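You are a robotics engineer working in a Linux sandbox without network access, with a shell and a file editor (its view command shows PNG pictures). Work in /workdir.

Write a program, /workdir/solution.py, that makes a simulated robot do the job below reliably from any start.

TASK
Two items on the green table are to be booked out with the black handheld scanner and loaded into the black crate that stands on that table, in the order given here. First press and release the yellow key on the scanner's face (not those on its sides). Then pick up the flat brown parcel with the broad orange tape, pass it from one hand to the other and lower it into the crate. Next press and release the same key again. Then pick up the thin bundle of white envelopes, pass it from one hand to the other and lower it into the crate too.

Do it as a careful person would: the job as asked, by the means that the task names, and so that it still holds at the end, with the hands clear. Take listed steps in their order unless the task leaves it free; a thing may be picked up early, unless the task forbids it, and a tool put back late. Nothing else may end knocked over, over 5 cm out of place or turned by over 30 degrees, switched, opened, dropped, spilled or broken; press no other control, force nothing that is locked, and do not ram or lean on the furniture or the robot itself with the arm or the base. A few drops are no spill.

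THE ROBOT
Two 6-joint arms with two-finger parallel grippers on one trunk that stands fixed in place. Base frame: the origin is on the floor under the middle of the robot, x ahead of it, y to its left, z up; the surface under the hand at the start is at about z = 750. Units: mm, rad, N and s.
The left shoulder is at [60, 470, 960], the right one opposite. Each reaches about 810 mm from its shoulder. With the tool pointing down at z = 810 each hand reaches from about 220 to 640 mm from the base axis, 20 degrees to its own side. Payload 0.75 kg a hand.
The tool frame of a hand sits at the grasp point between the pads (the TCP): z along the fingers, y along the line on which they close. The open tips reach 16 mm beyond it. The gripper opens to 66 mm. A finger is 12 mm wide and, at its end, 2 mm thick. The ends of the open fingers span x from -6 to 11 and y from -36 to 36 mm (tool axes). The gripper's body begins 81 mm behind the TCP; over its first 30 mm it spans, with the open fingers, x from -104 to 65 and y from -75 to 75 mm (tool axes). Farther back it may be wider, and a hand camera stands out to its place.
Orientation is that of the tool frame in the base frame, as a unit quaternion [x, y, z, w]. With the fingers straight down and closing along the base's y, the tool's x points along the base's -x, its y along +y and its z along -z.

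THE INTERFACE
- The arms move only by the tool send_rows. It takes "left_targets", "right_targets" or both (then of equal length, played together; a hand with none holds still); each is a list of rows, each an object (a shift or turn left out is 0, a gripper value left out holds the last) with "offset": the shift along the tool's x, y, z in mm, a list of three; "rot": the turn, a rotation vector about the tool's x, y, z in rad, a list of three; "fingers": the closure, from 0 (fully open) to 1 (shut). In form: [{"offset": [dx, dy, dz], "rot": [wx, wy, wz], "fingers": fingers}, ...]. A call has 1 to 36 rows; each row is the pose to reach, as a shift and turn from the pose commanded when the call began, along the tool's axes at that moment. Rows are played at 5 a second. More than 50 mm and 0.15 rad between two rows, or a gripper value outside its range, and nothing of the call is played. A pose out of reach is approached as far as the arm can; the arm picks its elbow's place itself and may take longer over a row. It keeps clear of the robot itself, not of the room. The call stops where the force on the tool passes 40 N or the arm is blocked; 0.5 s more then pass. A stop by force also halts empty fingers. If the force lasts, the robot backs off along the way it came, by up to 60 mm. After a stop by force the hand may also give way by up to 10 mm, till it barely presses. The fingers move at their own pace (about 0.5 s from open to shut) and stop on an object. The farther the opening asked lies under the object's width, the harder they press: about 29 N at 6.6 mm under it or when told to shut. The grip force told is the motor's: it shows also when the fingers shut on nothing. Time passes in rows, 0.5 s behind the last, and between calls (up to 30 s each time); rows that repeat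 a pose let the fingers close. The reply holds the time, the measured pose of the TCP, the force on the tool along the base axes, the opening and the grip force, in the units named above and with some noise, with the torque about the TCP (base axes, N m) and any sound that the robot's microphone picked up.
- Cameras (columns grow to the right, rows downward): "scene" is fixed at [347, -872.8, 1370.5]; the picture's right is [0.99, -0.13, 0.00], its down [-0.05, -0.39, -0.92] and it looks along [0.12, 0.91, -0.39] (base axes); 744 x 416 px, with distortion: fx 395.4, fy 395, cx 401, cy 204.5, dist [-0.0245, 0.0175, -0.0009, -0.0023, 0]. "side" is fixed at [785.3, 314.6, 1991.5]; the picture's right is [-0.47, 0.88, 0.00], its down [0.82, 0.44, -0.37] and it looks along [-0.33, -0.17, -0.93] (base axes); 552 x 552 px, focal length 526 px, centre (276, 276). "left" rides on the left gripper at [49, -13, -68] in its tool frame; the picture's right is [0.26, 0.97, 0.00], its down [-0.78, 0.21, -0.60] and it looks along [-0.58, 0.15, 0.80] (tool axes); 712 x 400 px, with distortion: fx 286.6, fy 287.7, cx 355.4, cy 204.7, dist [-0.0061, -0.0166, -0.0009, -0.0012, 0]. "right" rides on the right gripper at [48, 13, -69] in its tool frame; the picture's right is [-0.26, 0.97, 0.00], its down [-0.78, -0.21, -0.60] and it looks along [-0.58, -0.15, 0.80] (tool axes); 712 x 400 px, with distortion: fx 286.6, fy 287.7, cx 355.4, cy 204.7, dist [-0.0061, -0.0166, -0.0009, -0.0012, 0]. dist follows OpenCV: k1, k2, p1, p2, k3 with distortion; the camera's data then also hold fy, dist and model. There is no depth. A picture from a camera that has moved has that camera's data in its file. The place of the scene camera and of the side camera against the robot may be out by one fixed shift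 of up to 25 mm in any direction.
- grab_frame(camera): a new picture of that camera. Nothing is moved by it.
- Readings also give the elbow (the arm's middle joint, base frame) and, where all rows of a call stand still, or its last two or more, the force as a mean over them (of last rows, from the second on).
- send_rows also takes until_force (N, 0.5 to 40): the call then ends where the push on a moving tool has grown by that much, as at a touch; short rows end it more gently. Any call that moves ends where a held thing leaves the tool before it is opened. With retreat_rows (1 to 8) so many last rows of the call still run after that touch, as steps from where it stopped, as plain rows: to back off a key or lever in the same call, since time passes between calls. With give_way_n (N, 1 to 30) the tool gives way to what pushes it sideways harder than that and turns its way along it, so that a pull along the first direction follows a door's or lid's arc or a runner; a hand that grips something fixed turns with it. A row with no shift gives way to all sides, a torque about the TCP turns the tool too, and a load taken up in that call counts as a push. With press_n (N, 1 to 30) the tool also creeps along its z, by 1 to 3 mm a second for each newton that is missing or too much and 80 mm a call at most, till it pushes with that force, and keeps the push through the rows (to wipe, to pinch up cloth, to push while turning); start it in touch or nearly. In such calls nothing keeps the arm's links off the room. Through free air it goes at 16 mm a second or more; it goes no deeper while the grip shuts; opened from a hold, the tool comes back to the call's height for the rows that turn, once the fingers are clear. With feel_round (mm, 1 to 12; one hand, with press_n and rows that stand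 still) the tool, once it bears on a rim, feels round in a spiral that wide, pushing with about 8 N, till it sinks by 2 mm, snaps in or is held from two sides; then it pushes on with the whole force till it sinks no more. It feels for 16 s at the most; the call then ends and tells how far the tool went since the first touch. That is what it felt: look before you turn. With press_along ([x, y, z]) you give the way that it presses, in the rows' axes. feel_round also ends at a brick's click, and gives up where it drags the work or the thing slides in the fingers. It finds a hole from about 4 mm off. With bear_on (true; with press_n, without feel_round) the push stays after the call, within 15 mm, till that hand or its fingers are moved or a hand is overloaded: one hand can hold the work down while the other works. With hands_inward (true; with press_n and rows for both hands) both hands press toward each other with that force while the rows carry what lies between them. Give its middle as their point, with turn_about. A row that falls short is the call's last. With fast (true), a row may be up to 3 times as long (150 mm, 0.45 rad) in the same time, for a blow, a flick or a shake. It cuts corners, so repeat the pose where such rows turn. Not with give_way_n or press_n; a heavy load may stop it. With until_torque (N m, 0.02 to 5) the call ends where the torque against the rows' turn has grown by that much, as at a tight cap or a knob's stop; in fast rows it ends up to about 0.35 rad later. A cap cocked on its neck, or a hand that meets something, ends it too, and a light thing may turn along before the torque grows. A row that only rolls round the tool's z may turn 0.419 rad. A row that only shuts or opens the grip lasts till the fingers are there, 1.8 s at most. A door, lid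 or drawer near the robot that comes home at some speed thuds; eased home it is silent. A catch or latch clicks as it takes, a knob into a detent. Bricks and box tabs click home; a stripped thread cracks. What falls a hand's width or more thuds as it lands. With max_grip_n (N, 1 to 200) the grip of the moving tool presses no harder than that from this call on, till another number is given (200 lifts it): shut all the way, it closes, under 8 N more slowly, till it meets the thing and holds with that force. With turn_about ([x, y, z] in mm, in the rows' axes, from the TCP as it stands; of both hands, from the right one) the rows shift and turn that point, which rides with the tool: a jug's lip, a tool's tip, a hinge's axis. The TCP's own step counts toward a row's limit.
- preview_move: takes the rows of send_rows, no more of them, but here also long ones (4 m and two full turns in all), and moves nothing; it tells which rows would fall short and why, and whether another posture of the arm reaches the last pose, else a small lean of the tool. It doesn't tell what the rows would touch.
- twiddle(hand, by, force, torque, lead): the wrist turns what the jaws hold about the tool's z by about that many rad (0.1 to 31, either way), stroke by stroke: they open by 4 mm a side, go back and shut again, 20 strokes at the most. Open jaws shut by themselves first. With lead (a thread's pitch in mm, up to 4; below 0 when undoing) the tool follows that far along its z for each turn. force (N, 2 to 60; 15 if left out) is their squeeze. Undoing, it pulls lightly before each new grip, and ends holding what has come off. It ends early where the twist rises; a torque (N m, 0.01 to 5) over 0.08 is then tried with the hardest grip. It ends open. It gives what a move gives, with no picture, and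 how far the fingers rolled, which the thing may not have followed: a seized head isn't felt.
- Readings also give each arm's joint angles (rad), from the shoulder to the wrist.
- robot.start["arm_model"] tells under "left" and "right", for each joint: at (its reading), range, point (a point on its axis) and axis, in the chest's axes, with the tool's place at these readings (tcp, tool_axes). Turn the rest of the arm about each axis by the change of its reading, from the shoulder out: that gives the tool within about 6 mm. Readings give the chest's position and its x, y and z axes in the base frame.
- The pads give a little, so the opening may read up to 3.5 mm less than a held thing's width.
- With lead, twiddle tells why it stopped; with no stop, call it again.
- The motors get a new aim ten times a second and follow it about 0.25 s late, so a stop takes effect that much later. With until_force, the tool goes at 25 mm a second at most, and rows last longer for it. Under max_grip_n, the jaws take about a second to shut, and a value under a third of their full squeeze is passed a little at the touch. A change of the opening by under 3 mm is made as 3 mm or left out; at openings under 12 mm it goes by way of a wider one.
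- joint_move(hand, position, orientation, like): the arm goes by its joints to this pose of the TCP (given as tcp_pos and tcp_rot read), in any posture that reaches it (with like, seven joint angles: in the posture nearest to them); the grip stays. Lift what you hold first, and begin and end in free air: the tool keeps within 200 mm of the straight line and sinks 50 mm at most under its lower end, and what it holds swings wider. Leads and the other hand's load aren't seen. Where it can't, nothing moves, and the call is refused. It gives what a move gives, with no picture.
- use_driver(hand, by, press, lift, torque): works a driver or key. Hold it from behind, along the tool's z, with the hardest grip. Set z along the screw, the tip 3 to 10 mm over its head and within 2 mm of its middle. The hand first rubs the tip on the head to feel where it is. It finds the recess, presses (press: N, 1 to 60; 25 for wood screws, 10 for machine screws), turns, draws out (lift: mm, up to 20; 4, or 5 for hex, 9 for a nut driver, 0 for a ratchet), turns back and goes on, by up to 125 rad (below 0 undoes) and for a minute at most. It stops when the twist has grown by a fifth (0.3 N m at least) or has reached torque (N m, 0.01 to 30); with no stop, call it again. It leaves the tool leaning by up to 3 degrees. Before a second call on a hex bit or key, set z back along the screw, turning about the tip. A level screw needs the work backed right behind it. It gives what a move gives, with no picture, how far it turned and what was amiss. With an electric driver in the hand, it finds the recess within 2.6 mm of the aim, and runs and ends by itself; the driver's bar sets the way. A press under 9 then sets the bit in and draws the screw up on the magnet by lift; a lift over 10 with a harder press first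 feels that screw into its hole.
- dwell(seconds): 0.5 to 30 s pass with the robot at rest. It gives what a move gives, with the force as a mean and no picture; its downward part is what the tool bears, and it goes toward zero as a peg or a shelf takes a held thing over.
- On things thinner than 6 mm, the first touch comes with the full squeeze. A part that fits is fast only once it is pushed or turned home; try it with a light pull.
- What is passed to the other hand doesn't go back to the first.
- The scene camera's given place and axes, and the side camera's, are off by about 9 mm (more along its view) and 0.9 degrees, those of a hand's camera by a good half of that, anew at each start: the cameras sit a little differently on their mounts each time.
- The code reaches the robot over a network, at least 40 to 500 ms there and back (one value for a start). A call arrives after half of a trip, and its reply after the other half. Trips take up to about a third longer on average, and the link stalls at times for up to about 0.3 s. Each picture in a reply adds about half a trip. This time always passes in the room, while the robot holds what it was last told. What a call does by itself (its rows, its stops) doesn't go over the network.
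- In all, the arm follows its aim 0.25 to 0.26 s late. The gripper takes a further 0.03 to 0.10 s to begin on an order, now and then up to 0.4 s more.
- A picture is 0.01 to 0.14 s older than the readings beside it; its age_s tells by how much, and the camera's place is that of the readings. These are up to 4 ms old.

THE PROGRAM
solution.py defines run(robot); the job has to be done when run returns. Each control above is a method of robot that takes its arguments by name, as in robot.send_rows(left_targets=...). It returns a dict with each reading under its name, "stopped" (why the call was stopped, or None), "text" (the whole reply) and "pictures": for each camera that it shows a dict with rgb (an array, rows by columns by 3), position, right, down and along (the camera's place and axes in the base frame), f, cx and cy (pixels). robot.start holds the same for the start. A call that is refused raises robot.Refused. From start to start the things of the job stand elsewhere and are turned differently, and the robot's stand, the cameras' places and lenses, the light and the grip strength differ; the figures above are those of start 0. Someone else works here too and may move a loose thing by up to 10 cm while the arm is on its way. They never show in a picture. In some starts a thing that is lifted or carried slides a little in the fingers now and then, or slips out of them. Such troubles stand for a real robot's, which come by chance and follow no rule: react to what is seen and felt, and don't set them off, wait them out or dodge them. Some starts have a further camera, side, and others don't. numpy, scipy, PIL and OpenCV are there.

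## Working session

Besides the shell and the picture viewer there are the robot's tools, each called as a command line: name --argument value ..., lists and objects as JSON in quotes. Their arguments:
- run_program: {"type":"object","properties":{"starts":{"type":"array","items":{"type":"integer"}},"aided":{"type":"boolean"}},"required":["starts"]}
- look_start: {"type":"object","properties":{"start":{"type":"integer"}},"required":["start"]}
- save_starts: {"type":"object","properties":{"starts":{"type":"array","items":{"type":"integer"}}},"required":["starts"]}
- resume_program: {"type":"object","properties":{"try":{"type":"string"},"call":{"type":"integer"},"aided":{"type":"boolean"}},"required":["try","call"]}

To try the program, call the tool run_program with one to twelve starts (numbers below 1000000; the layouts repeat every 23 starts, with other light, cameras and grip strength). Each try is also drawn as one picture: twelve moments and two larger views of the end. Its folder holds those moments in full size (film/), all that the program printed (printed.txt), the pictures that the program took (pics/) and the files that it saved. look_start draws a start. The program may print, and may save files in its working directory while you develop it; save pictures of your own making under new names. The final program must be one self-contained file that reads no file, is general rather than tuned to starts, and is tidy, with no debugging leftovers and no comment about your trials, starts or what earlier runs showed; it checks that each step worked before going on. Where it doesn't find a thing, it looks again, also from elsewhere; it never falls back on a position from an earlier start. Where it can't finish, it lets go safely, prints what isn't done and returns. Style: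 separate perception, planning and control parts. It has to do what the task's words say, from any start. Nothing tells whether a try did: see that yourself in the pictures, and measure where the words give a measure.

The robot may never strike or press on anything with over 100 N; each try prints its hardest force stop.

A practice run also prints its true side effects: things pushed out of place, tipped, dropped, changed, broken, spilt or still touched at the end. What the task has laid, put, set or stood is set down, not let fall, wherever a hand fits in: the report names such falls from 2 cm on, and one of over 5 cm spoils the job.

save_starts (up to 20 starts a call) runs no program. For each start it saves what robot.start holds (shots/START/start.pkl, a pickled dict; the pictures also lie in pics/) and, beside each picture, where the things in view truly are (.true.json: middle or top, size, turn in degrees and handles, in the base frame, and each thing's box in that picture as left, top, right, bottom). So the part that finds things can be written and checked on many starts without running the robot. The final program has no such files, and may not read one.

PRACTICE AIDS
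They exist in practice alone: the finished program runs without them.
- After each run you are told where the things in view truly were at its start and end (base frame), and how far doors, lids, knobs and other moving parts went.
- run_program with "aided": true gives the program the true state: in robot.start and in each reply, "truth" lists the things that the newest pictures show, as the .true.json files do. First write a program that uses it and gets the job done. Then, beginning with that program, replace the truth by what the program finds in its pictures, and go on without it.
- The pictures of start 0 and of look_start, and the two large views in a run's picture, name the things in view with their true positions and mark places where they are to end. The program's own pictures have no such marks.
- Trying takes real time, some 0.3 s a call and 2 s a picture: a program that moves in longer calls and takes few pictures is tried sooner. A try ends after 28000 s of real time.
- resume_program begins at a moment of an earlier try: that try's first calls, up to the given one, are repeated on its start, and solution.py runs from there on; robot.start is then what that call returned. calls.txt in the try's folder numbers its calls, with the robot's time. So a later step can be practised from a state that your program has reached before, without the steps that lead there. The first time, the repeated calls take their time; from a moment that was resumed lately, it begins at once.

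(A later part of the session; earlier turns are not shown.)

run_program --starts '[2013,2014,2015,2016,2017,2018,2019,2020,2021,2022,2023,2024]'

```text
start 2013: the program ran to its end; ended at 260 s after 116 calls; force stops 0; side effects: none; picture: runs/034_start2013/film.png
truly, at the start (base frame, mm): front scan key middle [410.0, -189.0, 770.0], slid to -0.0 (shut 0.0, open 1.0); orange-taped parcel middle [330.0, -400.0, 890.0], turned -90.0 degrees; upper black crate middle [525.0, 228.0, 901.0], turned -162.0 degrees; bundle of envelopes middle [616.0, -170.0, 848.0], turned 0.0 degrees; big parcel middle [608.0, -438.0, 988.0], turned -66.0 degrees; small upright parcel middle [330.0, -400.0, 812.0], turned -90.0 degrees; square parcel middle [596.0, -424.0, 839.0], turned -60.0 degrees
truly, at the end (base frame, mm): front scan key middle [410.0, -189.0, 770.0], slid to -0.0 (shut 0.0, open 1.0); orange-taped parcel middle [602.0, 216.0, 772.0], turned 17.0 degrees; upper black crate middle [525.0, 228.0, 901.0], turned -162.0 degrees; bundle of envelopes middle [560.0, 214.0, 794.0], turned -163.0 degrees; big parcel middle [608.0, -438.0, 988.0], turned -66.0 degrees
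truly, parts that move: front scan key slides from 0 (shut) to 1 (open) mm: -0 at the start, -0 to 0.9 on the way, -0 at the end; left scan key slides from 0 (shut) to 1 (open) mm: -0 at the start, -0 to -0 on the way, -0 at the end; right scan key slides from 0 (shut) to 1 (open) mm: -0 at the start, -0 to -0 on the way, -0 at the end

start 2014: the program ran to its end; ended at 256 s after 119 calls; force stops 0; side effects: none; picture: runs/034_start2014/film.png
truly, at the start (base frame, mm): front scan key middle [460.0, -139.0, 770.0], slid to -0.0 (shut 0.0, open 1.0); orange-taped parcel middle [380.0, -350.0, 890.0], turned -90.0 degrees; upper black crate middle [677.0, 257.0, 901.0], turned -168.0 degrees; bundle of envelopes middle [666.0, -120.0, 848.0], turned 0.0 degrees; small upright parcel middle [380.0, -350.0, 812.0], turned -90.0 degrees; big parcel middle [658.0, -388.0, 988.0], turned -66.0 degrees
truly, at the end (base frame, mm): front scan key middle [460.0, -139.0, 770.0], slid to -0.0 (shut 0.0, open 1.0); orange-taped parcel middle [688.0, 255.0, 772.0], turned -16.0 degrees; upper black crate middle [676.0, 261.0, 901.0], turned -168.0 degrees; bundle of envelopes middle [740.0, 240.0, 794.0], turned 162.0 degrees; big parcel middle [658.0, -388.0, 988.0], turned -66.0 degrees
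truly, parts that move: front scan key slides from 0 (shut) to 1 (open) mm: -0 at the start, -0 to 1.2 on the way, -0 at the end; left scan key slides from 0 (shut) to 1 (open) mm: -0 at the start, -0 to -0 on the way, -0 at the end

start 2015: the program ran to its end; ended at 242 s after 120 calls; force stops 0; side effects: none; picture: runs/034_start2015/film.png
truly, at the start (base frame, mm): front scan key middle [460.0, -139.0, 770.0], slid to -0.0 (shut 0.0, open 1.0); orange-taped parcel middle [380.0, -350.0, 890.0], turned -90.0 degrees; upper black crate middle [489.0, 225.0, 901.0], turned 176.0 degrees; bundle of envelopes middle [666.0, -120.0, 848.0], turned 0.0 degrees; small upright parcel middle [380.0, -350.0, 812.0], turned -90.0 degrees; big parcel middle [658.0, -388.0, 988.0], turned -66.0 degrees
truly, at the end (base frame, mm): front scan key middle [460.0, -139.0, 770.0], slid to -0.0 (shut 0.0, open 1.0); orange-taped parcel middle [534.0, 245.0, 772.0], turned 20.0 degrees; upper black crate middle [489.0, 225.0, 901.0], turned 176.0 degrees; bundle of envelopes middle [594.0, 269.0, 794.0], turned -160.0 degrees; big parcel middle [658.0, -388.0, 988.0], turned -66.0 degrees
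truly, parts that move: front scan key slides from 0 (shut) to 1 (open) mm: -0 at the start, -0 to 1.2 on the way, -0 at the end; left scan key slides from 0 (shut) to 1 (open) mm: -0 at the start, -0 to -0 on the way, -0 at the end; right scan key slides from 0 (shut) to 1 (open) mm: -0 at the start, -0 to -0 on the way, -0 at the end

start 2016: the program ran to its end; ended at 250 s after 123 calls; force stops 0; side effects: none; picture: runs/034_start2016/film.png
truly, at the start (base frame, mm): front scan key middle [410.0, -89.0, 770.0], slid to -0.0 (shut 0.0, open 1.0); orange-taped parcel middle [330.0, -300.0, 890.0], turned -90.0 degrees; upper black crate middle [601.0, 360.0, 901.0], turned 158.0 degrees; bundle of envelopes middle [616.0, -70.0, 848.0], turned 0.0 degrees; big parcel middle [608.0, -338.0, 988.0], turned -66.0 degrees; small upright parcel middle [330.0, -300.0, 812.0], turned -90.0 degrees
truly, at the end (base frame, mm): front scan key middle [410.0, -89.0, 770.0], slid to -0.0 (shut 0.0, open 1.0); orange-taped parcel middle [627.0, 323.0, 772.0], turned -13.0 degrees; upper black crate middle [601.0, 360.0, 901.0], turned 158.0 degrees; bundle of envelopes middle [688.0, 267.0, 794.0], turned 157.0 degrees; big parcel middle [608.0, -338.0, 988.0], turned -66.0 degrees
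truly, parts that move: front scan key slides from 0 (shut) to 1 (open) mm: -0 at the start, -0 to 1.2 on the way, -0 at the end; left scan key slides from 0 (shut) to 1 (open) mm: -0 at the start, -0 to -0 on the way, -0 at the end; right scan key slides from 0 (shut) to 1 (open) mm: -0 at the start, -0 to -0 on the way, -0 at the end; scanner power key slides from 0 (shut) to 1 (open) mm: -0 at the start, -0 to -0 on the way, -0 at the end

start 2017: the program ran to its end; ended at 169 s after 77 calls; force stops 0; side effects: none; picture: runs/034_start2017/film.png
truly, at the start (base frame, mm): front scan key middle [460.0, -139.0, 770.0], slid to -0.0 (shut 0.0, open 1.0); orange-taped parcel middle [380.0, -350.0, 890.0], turned -90.0 degrees; upper black crate middle [635.0, 310.0, 901.0], turned 107.0 degrees; bundle of envelopes middle [666.0, -120.0, 848.0], turned 0.0 degrees; small upright parcel middle [380.0, -350.0, 812.0], turned -90.0 degrees; big parcel middle [658.0, -388.0, 988.0], turned -66.0 degrees
truly, at the end (base frame, mm): front scan key middle [460.0, -139.0, 770.0], slid to -0.0 (shut 0.0, open 1.0); orange-taped parcel middle [588.0, 316.0, 772.0], turned -77.0 degrees; upper black crate middle [635.0, 310.0, 901.0], turned 107.0 degrees; bundle of envelopes middle [666.0, -120.0, 848.0], turned 0.0 degrees; small upright parcel middle [380.0, -350.0, 812.0], turned -90.0 degrees; left scan key middle [423.0, -68.0, 760.0], slid to -0.0 (shut 0.0, open 1.0); handheld scanner middle [460.0, -80.0, 760.0], turned 0.0 degrees
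truly, parts that move: front scan key slides from 0 (shut) to 1 (open) mm: -0 at the start, -0 to 1.2 on the way, -0 at the end; left scan key slides from 0 (shut) to 1 (open) mm: -0 at the start, -0 to -0 on the way, -0 at the end
[77] Stopped, as the right hand cannot get at an end of the envelopes. Not done: passing the envelopes from hand to hand; lowering the envelopes into the crate.

start 2018: the program ran to its end; ended at 263 s after 121 calls; force stops 0; side effects: none; picture: runs/034_start2018/film.png
truly, at the start (base frame, mm): front scan key middle [460.0, -189.0, 770.0], slid to -0.0 (shut 0.0, open 1.0); orange-taped parcel middle [380.0, -400.0, 890.0], turned -90.0 degrees; upper black crate middle [521.0, 275.0, 901.0], turned -178.0 degrees; bundle of envelopes middle [666.0, -170.0, 848.0], turned 0.0 degrees; small upright parcel middle [380.0, -400.0, 812.0], turned -90.0 degrees; big parcel middle [658.0, -438.0, 988.0], turned -66.0 degrees
truly, at the end (base frame, mm): front scan key middle [460.0, -189.0, 770.0], slid to -0.0 (shut 0.0, open 1.0); orange-taped parcel middle [569.0, 271.0, 772.0], turned 22.0 degrees; upper black crate middle [521.0, 275.0, 901.0], turned -178.0 degrees; bundle of envelopes middle [624.0, 307.0, 794.0], turned -161.0 degrees; big parcel middle [658.0, -438.0, 988.0], turned -66.0 degrees
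truly, parts that move: front scan key slides from 0 (shut) to 1 (open) mm: -0 at the start, -0 to 1.2 on the way, -0 at the end; left scan key slides from 0 (shut) to 1 (open) mm: -0 at the start, -0 to -0 on the way, -0 at the end; right scan key slides from 0 (shut) to 1 (open) mm: -0 at the start, -0 to -0 on the way, -0 at the end; scanner power key slides from 0 (shut) to 1 (open) mm: -0 at the start, -0 to -0 on the way, -0 at the end

start 2019: the program ran to its end; ended at 231 s after 120 calls; force stops 0; side effects: none; picture: runs/034_start2019/film.png
truly, at the start (base frame, mm): front scan key middle [460.0, -139.0, 770.0], slid to -0.0 (shut 0.0, open 1.0); orange-taped parcel middle [380.0, -350.0, 890.0], turned -90.0 degrees; upper black crate middle [552.0, 323.0, 901.0], turned -103.0 degrees; bundle of envelopes middle [666.0, -120.0, 848.0], turned 0.0 degrees; small upright parcel middle [380.0, -350.0, 812.0], turned -90.0 degrees; big parcel middle [658.0, -388.0, 988.0], turned -66.0 degrees
truly, at the end (base frame, mm): front scan key middle [460.0, -139.0, 770.0], slid to -0.0 (shut 0.0, open 1.0); orange-taped parcel middle [552.0, 286.0, 772.0], turned -92.0 degrees; upper black crate middle [552.0, 323.0, 901.0], turned -103.0 degrees; bundle of envelopes middle [568.0, 396.0, 793.0], turned -102.0 degrees; big parcel middle [658.0, -388.0, 988.0], turned -66.0 degrees
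truly, parts that move: front scan key slides from 0 (shut) to 1 (open) mm: -0 at the start, -0 to 1.2 on the way, -0 at the end; left scan key slides from 0 (shut) to 1 (open) mm: -0 at the start, -0 to -0 on the way, -0 at the end; right scan key slides from 0 (shut) to 1 (open) mm: -0 at the start, -0 to -0 on the way, -0 at the end

start 2020: the program ran to its end; ended at 237 s after 118 calls; force stops 0; side effects: none; picture: runs/034_start2020/film.png
truly, at the start (base frame, mm): front scan key middle [460.0, -189.0, 770.0], slid to -0.0 (shut 0.0, open 1.0); orange-taped parcel middle [380.0, -400.0, 890.0], turned -90.0 degrees; upper black crate middle [608.0, 316.0, 901.0], turned -169.0 degrees; bundle of envelopes middle [666.0, -170.0, 848.0], turned 0.0 degrees; small upright parcel middle [380.0, -400.0, 812.0], turned -90.0 degrees; big parcel middle [658.0, -438.0, 988.0], turned -66.0 degrees
truly, at the end (base frame, mm): front scan key middle [460.0, -189.0, 770.0], slid to -0.0 (shut 0.0, open 1.0); orange-taped parcel middle [648.0, 320.0, 772.0], turned 16.0 degrees; upper black crate middle [608.0, 316.0, 901.0], turned -169.0 degrees; bundle of envelopes middle [703.0, 332.0, 794.0], turned -164.0 degrees; big parcel middle [658.0, -438.0, 988.0], turned -66.0 degrees
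truly, parts that move: front scan key slides from 0 (shut) to 1 (open) mm: -0 at the start, -0 to 1.2 on the way, -0 at the end; left scan key slides from 0 (shut) to 1 (open) mm: -0 at the start, -0 to -0 on the way, -0 at the end; right scan key slides from 0 (shut) to 1 (open) mm: -0 at the start, -0 to -0 on the way, -0 at the end

start 2021: the program ran to its end; ended at 231 s after 118 calls; force stops 0; side effects: none; picture: runs/034_start2021/film.png
truly, at the start (base frame, mm): front scan key middle [460.0, -189.0, 770.0], slid to -0.0 (shut 0.0, open 1.0); orange-taped parcel middle [380.0, -400.0, 890.0], turned -90.0 degrees; upper black crate middle [500.0, 176.0, 901.0], turned -3.0 degrees; bundle of envelopes middle [666.0, -170.0, 848.0], turned 0.0 degrees; small upright parcel middle [380.0, -400.0, 812.0], turned -90.0 degrees; big parcel middle [658.0, -438.0, 988.0], turned -66.0 degrees
truly, at the end (base frame, mm): front scan key middle [460.0, -189.0, 770.0], slid to -0.0 (shut 0.0, open 1.0); orange-taped parcel middle [557.0, 170.0, 772.0], turned 1.0 degrees; upper black crate middle [500.0, 176.0, 901.0], turned -3.0 degrees; bundle of envelopes middle [613.0, 141.0, 794.0], turned 176.0 degrees; big parcel middle [658.0, -438.0, 988.0], turned -66.0 degrees
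truly, parts that move: front scan key slides from 0 (shut) to 1 (open) mm: -0 at the start, -0 to 1.2 on the way, -0 at the end; left scan key slides from 0 (shut) to 1 (open) mm: -0 at the start, -0 to -0 on the way, -0 at the end; right scan key slides from 0 (shut) to 1 (open) mm: -0 at the start, -0 to -0 on the way, -0 at the end

start 2022: the program ran to its end; ended at 243 s after 116 calls; force stops 0; side effects: none; picture: runs/034_start2022/film.png
truly, at the start (base frame, mm): front scan key middle [460.0, -139.0, 770.0], slid to -0.0 (shut 0.0, open 1.0); orange-taped parcel middle [380.0, -350.0, 890.0], turned -90.0 degrees; upper black crate middle [606.0, 356.0, 901.0], turned 173.0 degrees; bundle of envelopes middle [666.0, -120.0, 848.0], turned 0.0 degrees; small upright parcel middle [380.0, -350.0, 812.0], turned -90.0 degrees; big parcel middle [658.0, -388.0, 988.0], turned -66.0 degrees
truly, at the end (base frame, mm): front scan key middle [460.0, -139.0, 770.0], slid to -0.0 (shut 0.0, open 1.0); orange-taped parcel middle [639.0, 314.0, 772.0], turned -18.0 degrees; upper black crate middle [606.0, 356.0, 901.0], turned 173.0 degrees; bundle of envelopes middle [721.0, 337.0, 794.0], turned 172.0 degrees; big parcel middle [658.0, -388.0, 988.0], turned -66.0 degrees
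truly, parts that move: front scan key slides from 0 (shut) to 1 (open) mm: -0 at the start, -0 to 1.2 on the way, -0 at the end; left scan key slides from 0 (shut) to 1 (open) mm: -0 at the start, -0 to -0 on the way, -0 at the end; right scan key slides from 0 (shut) to 1 (open) mm: -0 at the start, -0 to -0 on the way, -0 at the end

start 2023: the program ran to its end; ended at 263 s after 119 calls; force stops 0; side effects: none; picture: runs/034_start2023/film.png
truly, at the start (base frame, mm): front scan key middle [460.0, -139.0, 770.0], slid to -0.0 (shut 0.0, open 1.0); orange-taped parcel middle [380.0, -350.0, 890.0], turned -90.0 degrees; upper black crate middle [622.0, 318.0, 901.0], turned 111.0 degrees; bundle of envelopes middle [666.0, -120.0, 848.0], turned 0.0 degrees; small upright parcel middle [380.0, -350.0, 812.0], turned -90.0 degrees; big parcel middle [658.0, -388.0, 988.0], turned -66.0 degrees
truly, at the end (base frame, mm): front scan key middle [460.0, -139.0, 770.0], slid to -0.0 (shut 0.0, open 1.0); orange-taped parcel middle [615.0, 312.0, 772.0], turned -68.0 degrees; upper black crate middle [622.0, 318.0, 901.0], turned 111.0 degrees; bundle of envelopes middle [640.0, 257.0, 794.0], turned 112.0 degrees; big parcel middle [658.0, -388.0, 988.0], turned -66.0 degrees
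truly, parts that move: front scan key slides from 0 (shut) to 1 (open) mm: -0 at the start, -0 to 1.2 on the way, -0 at the end; left scan key slides from 0 (shut) to 1 (open) mm: -0 at the start, -0 to -0 on the way, -0 at the end; right scan key slides from 0 (shut) to 1 (open) mm: -0 at the start, -0 to -0 on the way, -0 at the end; scanner power key slides from 0 (shut) to 1 (open) mm: -0 at the start, -0 to -0 on the way, -0 at the end

start 2024: the program ran to its end; ended at 262 s after 122 calls; force stops 0; side effects: none; picture: runs/034_start2024/film.png
truly, at the start (base frame, mm): front scan key middle [460.0, -139.0, 770.0], slid to -0.0 (shut 0.0, open 1.0); orange-taped parcel middle [380.0, -350.0, 890.0], turned -90.0 degrees; upper black crate middle [646.0, 295.0, 901.0], turned -31.0 degrees; bundle of envelopes middle [666.0, -120.0, 848.0], turned 0.0 degrees; small upright parcel middle [380.0, -350.0, 812.0], turned -90.0 degrees; big parcel middle [658.0, -388.0, 988.0], turned -66.0 degrees
truly, at the end (base frame, mm): front scan key middle [460.0, -139.0, 770.0], slid to -0.0 (shut 0.0, open 1.0); orange-taped parcel middle [647.0, 276.0, 772.0], turned -9.0 degrees; upper black crate middle [646.0, 295.0, 901.0], turned -31.0 degrees; bundle of envelopes middle [710.0, 258.0, 794.0], turned 172.0 degrees; big parcel middle [658.0, -388.0, 988.0], turned -66.0 degrees
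truly, parts that move: front scan key slides from 0 (shut) to 1 (open) mm: -0 at the start, -0 to 1.2 on the way, -0 at the end; left scan key slides from 0 (shut) to 1 (open) mm: -0 at the start, -0 to -0 on the way, -0 at the end; right scan key slides from 0 (shut) to 1 (open) mm: -0 at the start, -0 to -0 on the way, -0 at the end
```

```bash
cd /workdir; ls; ls runs | tail -30; cat runs/034_start2017/log.txt | tail -60; cat runs/034_start2017/printed.txt
```

```text
dev
pics
runs
shots
solution.py
start0
031_start0
031_start1
031_start2
031_start5
032_start0
032_start3
033_start1001
033_start1002
033_start1003
033_start1004
033_start1005
033_start1006
033_start1007
033_start1008
033_start1009
033_start1010
033_start1011
033_start1012
034_start2013
034_start2014
034_start2015
034_start2016
034_start2017
034_start2018
034_start2019
034_start2020
034_start2021
034_start2022
034_start2023
034_start2024
[30] 71.1 close_on.p send_ r p=[401.2, -437.0, 903.9] F=[6.9, -3.4, -2.7] w=30.4 
[31] 73.0 pick_up.p send_ r p=[389.1, -441.1, 951.3] F=[11.4, -4.9, -11.0] w=30.4 
[32] 75.4 pick_up.p send_ r p=[363.7, -446.7, 1167.1] F=[0.2, 2.3, -9.8] w=30.4 
[33] 79.3 hand_over.p send_ r p=[340.2, -69.3, 1228.0] F=[-1.6, -2.3, -9.0] w=30.4 
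[34] 82.2 hand_over.p send_ l p=[328.4, 178.6, 1334.0] F=[1.0, 1.4, 7.3] w=66.0 
  [35] pic 13 hand_over.p left
      FIT fit_near orange sup 0.81 seen 0.80 [ 322.5   18.6 1219.5] yaw 89 up [ 1.3 10.9] d [-18.2  14.4  -7.9]
[36] 85.2 hand_over.p send_ l p=[321.1, 180.3, 1239.1] F=[12.3, -6.6, 4.3] w=66.0 
  [37] pic 14 hand_over.p left
      FIT fit_near orange sup 0.74 seen 0.97 [ 334.2   24.5 1222.3] yaw 91 up [ 0.7 11.8] d [11.7  5.9  2.8]
[38] 87.9 close_on.p send_ l p=[334.8, 159.3, 1190.1] F=[2.0, -1.9, 6.9] w=66.0 
  [39] pic 15 close_on.p left
      FIT fit_near orange sup 0.65 seen 0.85 [ 336.5   24.6 1221.6] yaw 90 up [-0.3 11.8] d [ 2.4  0.1 -0.7]
[40] 91.3 close_on.p send_ l p=[334.6, 96.8, 1203.7] F=[-10.2, 9.1, -3.6] w=66.0 
[41] 92.8 close_on.p send_ l p=[335.4, 95.8, 1204.7] F=[-11.3, 9.8, -0.3] w=29.4 
[42] 94.3 hand_over.p send_ r p=[339.6, -69.0, 1236.1] F=[5.1, 4.3, -1.1] w=66.0 
[43] 95.9 hand_over.p send_ r p=[339.4, -126.5, 1229.8] F=[13.9, 9.3, 4.2] w=66.0 
[44] 97.7 hand_over.p send_ r p=[337.6, -188.1, 1303.2] F=[-12.1, -2.1, -11.9] w=66.0 
      PLAN down rest [587.6 320.5 771.5] -76 touch [590.8 307.2 909.1] finish [573.1 380.6 875.5] q [ 1.   5.7 12.   6.2 12.1  1.6]
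[45] 101.5 set_down.p send_ l p=[582.8, 290.3, 1166.9] F=[-19.2, 1.3, -8.3] w=29.7 
[46] 107.6 recheck_crate.p send_ r p=[459.1, -214.0, 1263.7] F=[-11.5, -9.6, -14.2] w=66.0 
  [47] pic 16 recheck_crate.p right
      FIT fit_near upper  sup 0.66 seen 0.89 [602.3 320.  910.8] yaw -72 up [ 1.4 -0.9] d [ 0.7  0.4 -0.3]
[48] 110.8 set_down.p send_ l p=[589.6, 303.2, 953.9] F=[-17.3, 2.0, -2.9] w=29.7 
[49] 112.3 guide_down.p send_ l p=[589.8, 306.8, 930.1] F=[4.0, -0.2, 4.4] w=29.7 
[50] 114.9 guide_down.p send_ l p=[594.7, 311.8, 914.6] F=[-8.7, 1.3, -2.5] w=29.7 {'stopped': "stopped in row 8 (left hand): the force on the tool changed by as much as was asked; the commanded pose now lies on the row's line, as far along as the tool got"}
[51] 116.3 guide_down.p send_ l p=[593.4, 311.6, 914.9] F=[-11.9, -0.3, -2.4] w=65.7 
[52] 119.0 guide_down.p send_ l p=[576.5, 382.8, 885.2] F=[2.4, -0.3, 4.7] w=65.7 
[53] 121.3 guide_down.p send_ l p=[575.1, 384.3, 951.8] F=[-1.0, -0.3, -8.8] w=65.7 
[54] 122.7 set_down.p joint l p=[579.5, 364.1, 968.0] F=[-0.7, 0.5, -7.7] w=65.7 
[55] 126.1 set_down.p send_ l p=[580.8, 291.1, 1168.9] F=[22.1, 0.2, 7.3] w=65.7 
[56] 129.0 seen_in_crate.p send_ l p=[560.9, 385.2, 1139.3] F=[-21.0, -3.1, -10.6] w=65.7 
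  [57] pic 17 seen_in_crate.p left
      FIT search orange sup 0.98 seen 0.79 [593.6 302.  792.1] yaw 103 up [ 0.5 -0.1]
[58] 135.1 put_in_crate.p send_ l p=[331.8, 369.3, 1377.7] F=[0.9, 1.2, -11.9] w=65.7 
[59] 142.6 find.s send_ r p=[297.4, -171.7, 1160.2] F=[-9.9, -13.5, -14.3] w=66.0 
  [60] pic 18 find.s right
      FIT search front  sup 1.00 seen 0.96 [ 418.2 -113.6  777. ] yaw 92 up [1.1 0. ]
[61] 147.8 press_key send_ r p=[420.4, -114.1, 944.5] F=[1.8, 3.4, 6.0] w=66.0 
  [62] pic 19 press_key right
      FIT fit_near front  sup 1.00 seen 0.99 [ 443.2 -136.6  768. ] yaw 90 up [ 2.4 -1.6] d [ 25. -23.  -9.]
[63] 150.2 press_key send_ r p=[444.1, -140.3, 856.9] F=[3.0, 3.4, 6.8] w=66.0 
  [64] pic 20 press_key right
      FIT fit_near front  sup 1.00 seen 0.99 [ 451.1 -141.8  768.9] yaw 89 up [ 2.6 -2.4] d [ 7.9 -5.2  0.9]
[65] 152.8 press_key send_ r p=[448.1, -144.4, 817.4] F=[4.7, 4.0, 5.7] w=66.0 
  [66] pic 21 press_key right
      FIT fit_near front  sup 1.00 seen 0.99 [ 454.  -144.   769.2] yaw 88 up [ 2.7 -2.3] d [ 2.8 -2.2  0.2]
[67] 155.1 press_key send_ r p=[451.1, -143.7, 797.4] F=[-10.0, -9.3, 4.6] w=0.0 
[68] 156.2 press_key send_ r p=[451.1, -140.1, 797.7] F=[-1.4, -2.3, 3.8] w=0.0 
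[69] 157.3 press_key send_ r p=[450.5, -140.3, 795.1] F=[-3.5, -4.0, 5.4] w=0.0 
[70] 158.3 press_key send_ r p=[449.4, -141.0, 791.0] F=[-8.7, -8.5, 4.0] w=0.0 
[71] 159.4 press_key send_ r p=[449.7, -140.2, 789.4] F=[-7.9, -6.9, 4.3] w=0.0 
[72] 160.6 press_key send_ r p=[449.2, -140.5, 786.3] F=[-5.0, -6.3, 5.8] w=0.0 
[73] 161.6 press_key send_ r p=[449.9, -139.9, 785.2] F=[-6.1, -7.2, 6.3] w=0.0 {'heard': 'click'}
[74] 162.7 press_key send_ r p=[468.4, -123.5, 887.8] F=[-2.9, -2.4, -6.9] w=0.0 
[75] 167.0 press_key send_ r p=[296.2, -173.0, 1160.8] F=[-0.8, -1.6, -10.4] w=66.0 
[76] 168.1 find.e send_ r p=[298.1, -169.5, 1158.7] F=[-12.1, -14.5, -15.7] w=66.0 
  [77] pic 22 find.e right
      FIT search bundle sup 0.78 seen 0.97 [642.8 -79.9 810.6] yaw 3 up [ 0.6 -0.9]
PRINT Stopped, as the right hand cannot get at an end of the envelopes. Not done: passing the envelopes from hand to hand; lowering the envelopes into the crate.
[77] Stopped, as the right hand cannot get at an end of the envelopes. Not done: passing the envelopes from hand to hand; lowering the envelopes into the crate.
```

```bash
cd /workdir/dev; wc -l src/*.py; cat src/f_task.py
```

```text
  115 src/a_geometry.py
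  105 src/b_kinematics.py
  202 src/c1_fitting.py
  131 src/c2_things.py
   35 src/c3_crate.py
  363 src/d_planning.py
  202 src/e_control.py
  259 src/f_task.py
 1412 total
# ======================================================================================
# The job
# ======================================================================================

ATTEMPTS = 4
HANDOVER = np.array([340.0, 0.0, 1230.0])
PARKED = np.array([0.15, -0.35, 1.0, 0.3, 1.6, 0.5])
FINGERTIPS = np.array([3.5, 0.0, TIP])
LOOKOUTS = [((300, -170, 1160), 0.0), ((250, -340, 1160), 0.0), ((230, -90, 1150), 0.3), ((420, -300, 1160), 0.0)]
CRATE_LOOKOUTS = np.array([[0.29, -0.38, 0.91, 0.31, 1.6, 1.97], [0.05, -0.49, 1.13, -0.22, 1.78, -1.8]])
CRATE_WATCH = np.array([0.61, -0.05, 1.19, -0.11, 1.1, -1.66])


def attempt(step, *arguments):
    """Does a step, anew where it was missed."""
    for _ in range(ATTEMPTS - 1):
        try:
            return step(*arguments)
        except Missed as miss:
            print(f"Trying again, as {miss}.")
    return step(*arguments)


def track(arm, thing, prior, shift, tilt, least, yaw=0.0):
    """Looks for a thing near the pose of prior, which is unsure by shift, tilt and some more yaw.
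    At least that share of its outline has to fit."""
    fit = fit_near(arm.look(), thing.outline, prior, [shift] * 3 + [tilt, tilt, tilt + yaw], tries=5)
    if fit.support < least or fit.seen < 0.3:
        raise Missed(f"the {arm.side} camera does not show {thing.name} where expected")
    return fit


def expect_held(arm, thing):
    if not arm.holds(thing):
        raise Missed(f"the {arm.side} hand has lost {thing.name}")


def close_on(arm, pinch, least):
    arm.go(pinch.lined_up(65), step=20)
    pinch.item = track(arm, pinch.thing, pinch.item, 4, 0.02, least)
    arm.go(pinch.lined_up(0), step=12)
    arm.set_fingers(1)
    if not arm.holds(pinch.thing):
        arm.set_fingers(0)
        raise Missed(f"the {arm.side} hand did not catch hold of {pinch.thing.name}")


def guide_down(arm, plan):
    """Stands the held item on its foot, and lets it down on the lower finger."""
    tcp, axes = plan.touch
    arm.go((tcp + 25 * UP, axes), step=8)
    arm.feel((tcp - 25 * UP, axes), 9)
    if arm.pose[0][2] > tcp[2] + 12:
        arm.feel((tcp - 15 * UP, axes), 9)
    arm.set_fingers(0)
    arm.go(plan.finish, step=10)
    arm.go(drawn_clear(*plan.finish), step=10)


class Job:
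    """The steps of the job, and what has been seen on the way."""

    def __init__(self, robot):
        self.rig = Rig(robot)
        self.left, self.right = self.rig.left, self.rig.right
        self.crate = self.crate_as_watched = self.scanner = self.last_pick = None
        self.contents = []

    def steps(self):
        yield "finding the crate", self.find_crate
        for thing in (PARCEL, BUNDLE):
            yield f"pressing the key for {thing.name}", self.press_key
            yield f"passing {thing.name} from hand to hand", self.pass_to_left, thing
            yield f"lowering {thing.name} into the crate", self.put_in_crate, thing

    def find(self, thing):
        fits = []
        for place, azimuth in LOOKOUTS:
            self.right.transit(inverse("right", np.array(place, float), hanging_hand(azimuth)))
            fit = search(self.right.look(), thing, WORK_ZONE)
            if fit and fit.support > 0.72 and fit.seen > 0.7:
                return fit
            if fit and fit.support > 0.62 and fit.seen > 0.5:
                fits.append(fit)
        if not fits:
            raise Missed(f"{thing.name} cannot be found")
        return max(fits, key=Fit.merit)

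    def find_crate(self):
        """The left camera places the crate for the left arm. The right one notes how it sees it."""
        fits = []
        for q in CRATE_LOOKOUTS:
            self.left.transit(q)
            fits.append((search_crate(black_and_vivid(self.left.look()), CRATE_AREA, 240, 0.035), self.left.pose[0]))
            if fits[-1][0].support > 0.72:
                break
        fit, pivot = max(fits, key=lambda entry: entry[0].merit())
        if fit.support < 0.5:
            raise Missed("the crate cannot be found")
        self.crate = stood_on_table(fit, pivot)
        self.left.transit(PARKED)
        self.right.transit(CRATE_WATCH)
        self.crate_as_watched = search_crate(black_and_vivid(self.right.look()), self.crate, 45, 0.035)

    def press_key(self):
        arm = self.right
        arm.open_if_shut()
        scanner = self.find(SCANNER)
        lookout = arm.pose
        axes = plan_key_hand(scanner)

        def over_key(high):
            key = scanner.levelled(arm.pose[0] + arm.pose[1] @ FINGERTIPS)
            return key + high * UP - axes @ FINGERTIPS, axes

        with arm.sortie():
            for high, step, shift, tilt in ((150, 30, 14, 0.05), (70, 30, 7, 0.04), (32, 10, 3, 0.03)):
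                arm.go(over_key(high), step=step)
                scanner = track(arm, SCANNER, scanner, shift, tilt, 0.8)
            arm.go(over_key(11), step=7, fingers=1)
            if not arm.press_for_click(over_key(4), over_key(-25)):
                raise Missed("the key did not click")
        arm.spring_up(130)
        self.scanner = Box(scanner.centre + scanner.axes @ [59, 0, -10.5], scanner.axes, SCANNER.size)
        arm.follow(arm.path_to(lookout, 40), fingers=0)

    def pick_up(self, thing):
        arm = self.right
        arm.open_if_shut()
        item = self.find(thing)
        obstacles = [TABLE, self.scanner] + crate_walls(self.crate)
        pinch, overhead = plan_pick(arm.q, thing, item, obstacles)
        arm.transit(overhead)
        with arm.sortie():
            arm.go(pinch.near())
            pinch.item = track(arm, thing, pinch.item, 20, 0.06, 0.5)
            pinch.dip = plan_dip(pinch, arm.q, obstacles)
            close_on(arm, pinch, 0.4)
        arm.follow(arm.path_to(pinch.lifted(), 12))
        arm.follow(arm.path_to(pinch.carried(), 30))
        if not arm.holds(thing):
            arm.go(pinch.carried())
        self.last_pick = pinch, arm.q
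        expect_held(arm, thing)

    def hand_over(self, thing):
        giver, taker = self.right, self.left
        reach = thing.size[0] / 2 - thing.depth["right"]
        offer = inverse("right", HANDOVER - [0, reach, 0], flat_hand(np.pi / 2, 0.0))
        giver.transit(offer, load_balls(thing.size, thing.depth["right"]))
        expect_held(giver, thing)
        tcp, axes = giver.pose
        item = Box(tcp + reach * axes[:, 2], axes[:, [2, 0, 1]], thing.size)
        pinch = Pinch("left", thing, item, -np.pi / 2)
        taker.transit(inverse("left", *pinch.pose(100, 110, 0.35)))
        with taker.sortie():
            pinch.item = track(taker, thing, pinch.item, 25, 0.09, 0.53, yaw=0.11)
            taker.go(pinch.pose(80, 55, 0.15))
            pinch.item = track(taker, thing, pinch.item, 6, 0.03, 0.45)
            close_on(taker, pinch, 0.2)
        giver.set_fingers(0)
        tcp, axes = giver.pose
        giver.follow(giver.path_to((tcp - 60 * axes[:, 2], axes), 15))
        giver.follow(giver.path_to((tcp - 120 * axes[:, 2] + 70 * UP, flat_hand(np.pi / 2, 0.25)), 30))

    def pass_to_left(self, thing):
        if not self.right.holds(thing):
            self.pick_up(thing)
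        self.hand_over(thing)

    def recheck_crate(self):
        """Looks whether the crate still stands where it stood, and follows it if not."""
        self.right.transit(CRATE_WATCH)
        view, before = black_and_vivid(self.right.look()), self.crate_as_watched
        if fit_near(view, CRATE_OUTLINE, before, [3] * 3 + [0.008] * 3).support > 0.75 * before.support:
            return
        now = search_crate(view, before, 150, 0.008)
        shift = (now.centre - before.centre) * [1, 1, 0]
        swing = turn(2, (azimuth_of(now.axes[:, 0]) - azimuth_of(before.axes[:, 0]) + np.pi / 2) % np.pi - np.pi / 2)
        if now.support > 0.7 * before.support and (np.linalg.norm(shift) > 12 or abs(swing[0, 1]) > 0.05):
            self.crate, *self.contents = (
                Box(self.crate.centre + shift + swing @ (box.centre - self.crate.centre), swing @ box.axes, box.size)
                for box in [self.crate] + self.contents)
            self.crate_as_watched = now
            raise Missed("the crate has been moved")

    def set_down(self, thing):
        arm = self.left
        plan = plan_set_down(arm.q, self.crate, thing.size, thing.depth["left"], self.contents)
        arm.travel(plan.route[:3])
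        self.recheck_crate()
        expect_held(arm, thing)
        with arm.sortie():
            arm.travel(plan.route[2:])
            guide_down(arm, plan)
        arm.travel(plan_route("left", [arm.q, plan.route[3], plan.route[2]], crate_walls(self.crate))[0])
        return plan.resting

    def seen_in_crate(self, thing, spot):
        arm = self.left
        floor = Box(self.crate.centre - 120 * UP, self.crate.axes, self.crate.size * [1.2, 1.2, 0.3])
        for place in (spot, self.crate.world([110, 0, -140]), self.crate.world([-110, 0, -140])):
            arm.transit(plan_look_into(self.crate, place, arm.q))
            fit = search(arm.look(), thing, floor, tilt=0.1)
            if fit and fit.support > 0.65:
                return Box(fit.centre, fit.axes, thing.size)
        return None

    def put_in_crate(self, thing):
        if self.left.holds(thing):
            resting = self.set_down(thing)
            seen = self.seen_in_crate(thing, resting.centre)
            if not seen:
                print(f"Let go of {thing.name} on the crate's floor, but cannot make that out there.")
            elif np.linalg.norm(seen.centre - resting.centre) > 60:
                resting = seen
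        else:
            self.left.set_fingers(0)
            resting = self.seen_in_crate(thing, self.crate.centre - 140 * UP)
            if not resting:
                raise Trouble(f"{thing.name} fell outside the crate")
        self.contents.append(resting)
        self.left.transit(PARKED)

    def let_go(self):
        """The right hand puts its item back where it was. The left one lays it on the table."""
        if not self.last_pick:
            return
        pinch, carried = self.last_pick
        thing = pinch.thing
        if self.right.holds(thing):
            tcp, axes = pinch.lined_up(0)
            self.right.transit(carried, load_balls(thing.size, thing.depth["right"]))
            self.right.go(pinch.lifted())
            self.right.go((tcp, axes), step=8)
            self.right.set_fingers(0)
            for pose in (pinch.lined_up(65), pinch.near(), pinch.overhead()):
                self.right.go(pose)
        elif self.left.holds(thing):
            plan = plan_lay_aside(self.left.q, thing.size, thing.depth["left"], [self.crate, self.scanner])
            self.right.transit(PARKED)
            self.left.travel(plan.route)
            guide_down(self.left, plan)
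            self.left.travel(plan.route[::-1])


def run(robot):
    job = Job(robot)
    steps = list(job.steps())
    try:
        while steps:
            attempt(*steps[0][1:])
            steps.pop(0)
    except Trouble as trouble:
        print(f"Stopped, as {trouble}. Not done: {'; '.join(name for name, *_ in steps)}.")
        try:
            job.let_go()
        except Trouble as hindrance:
            print(f"Could not put the item down and draw back, as {hindrance}.")
```

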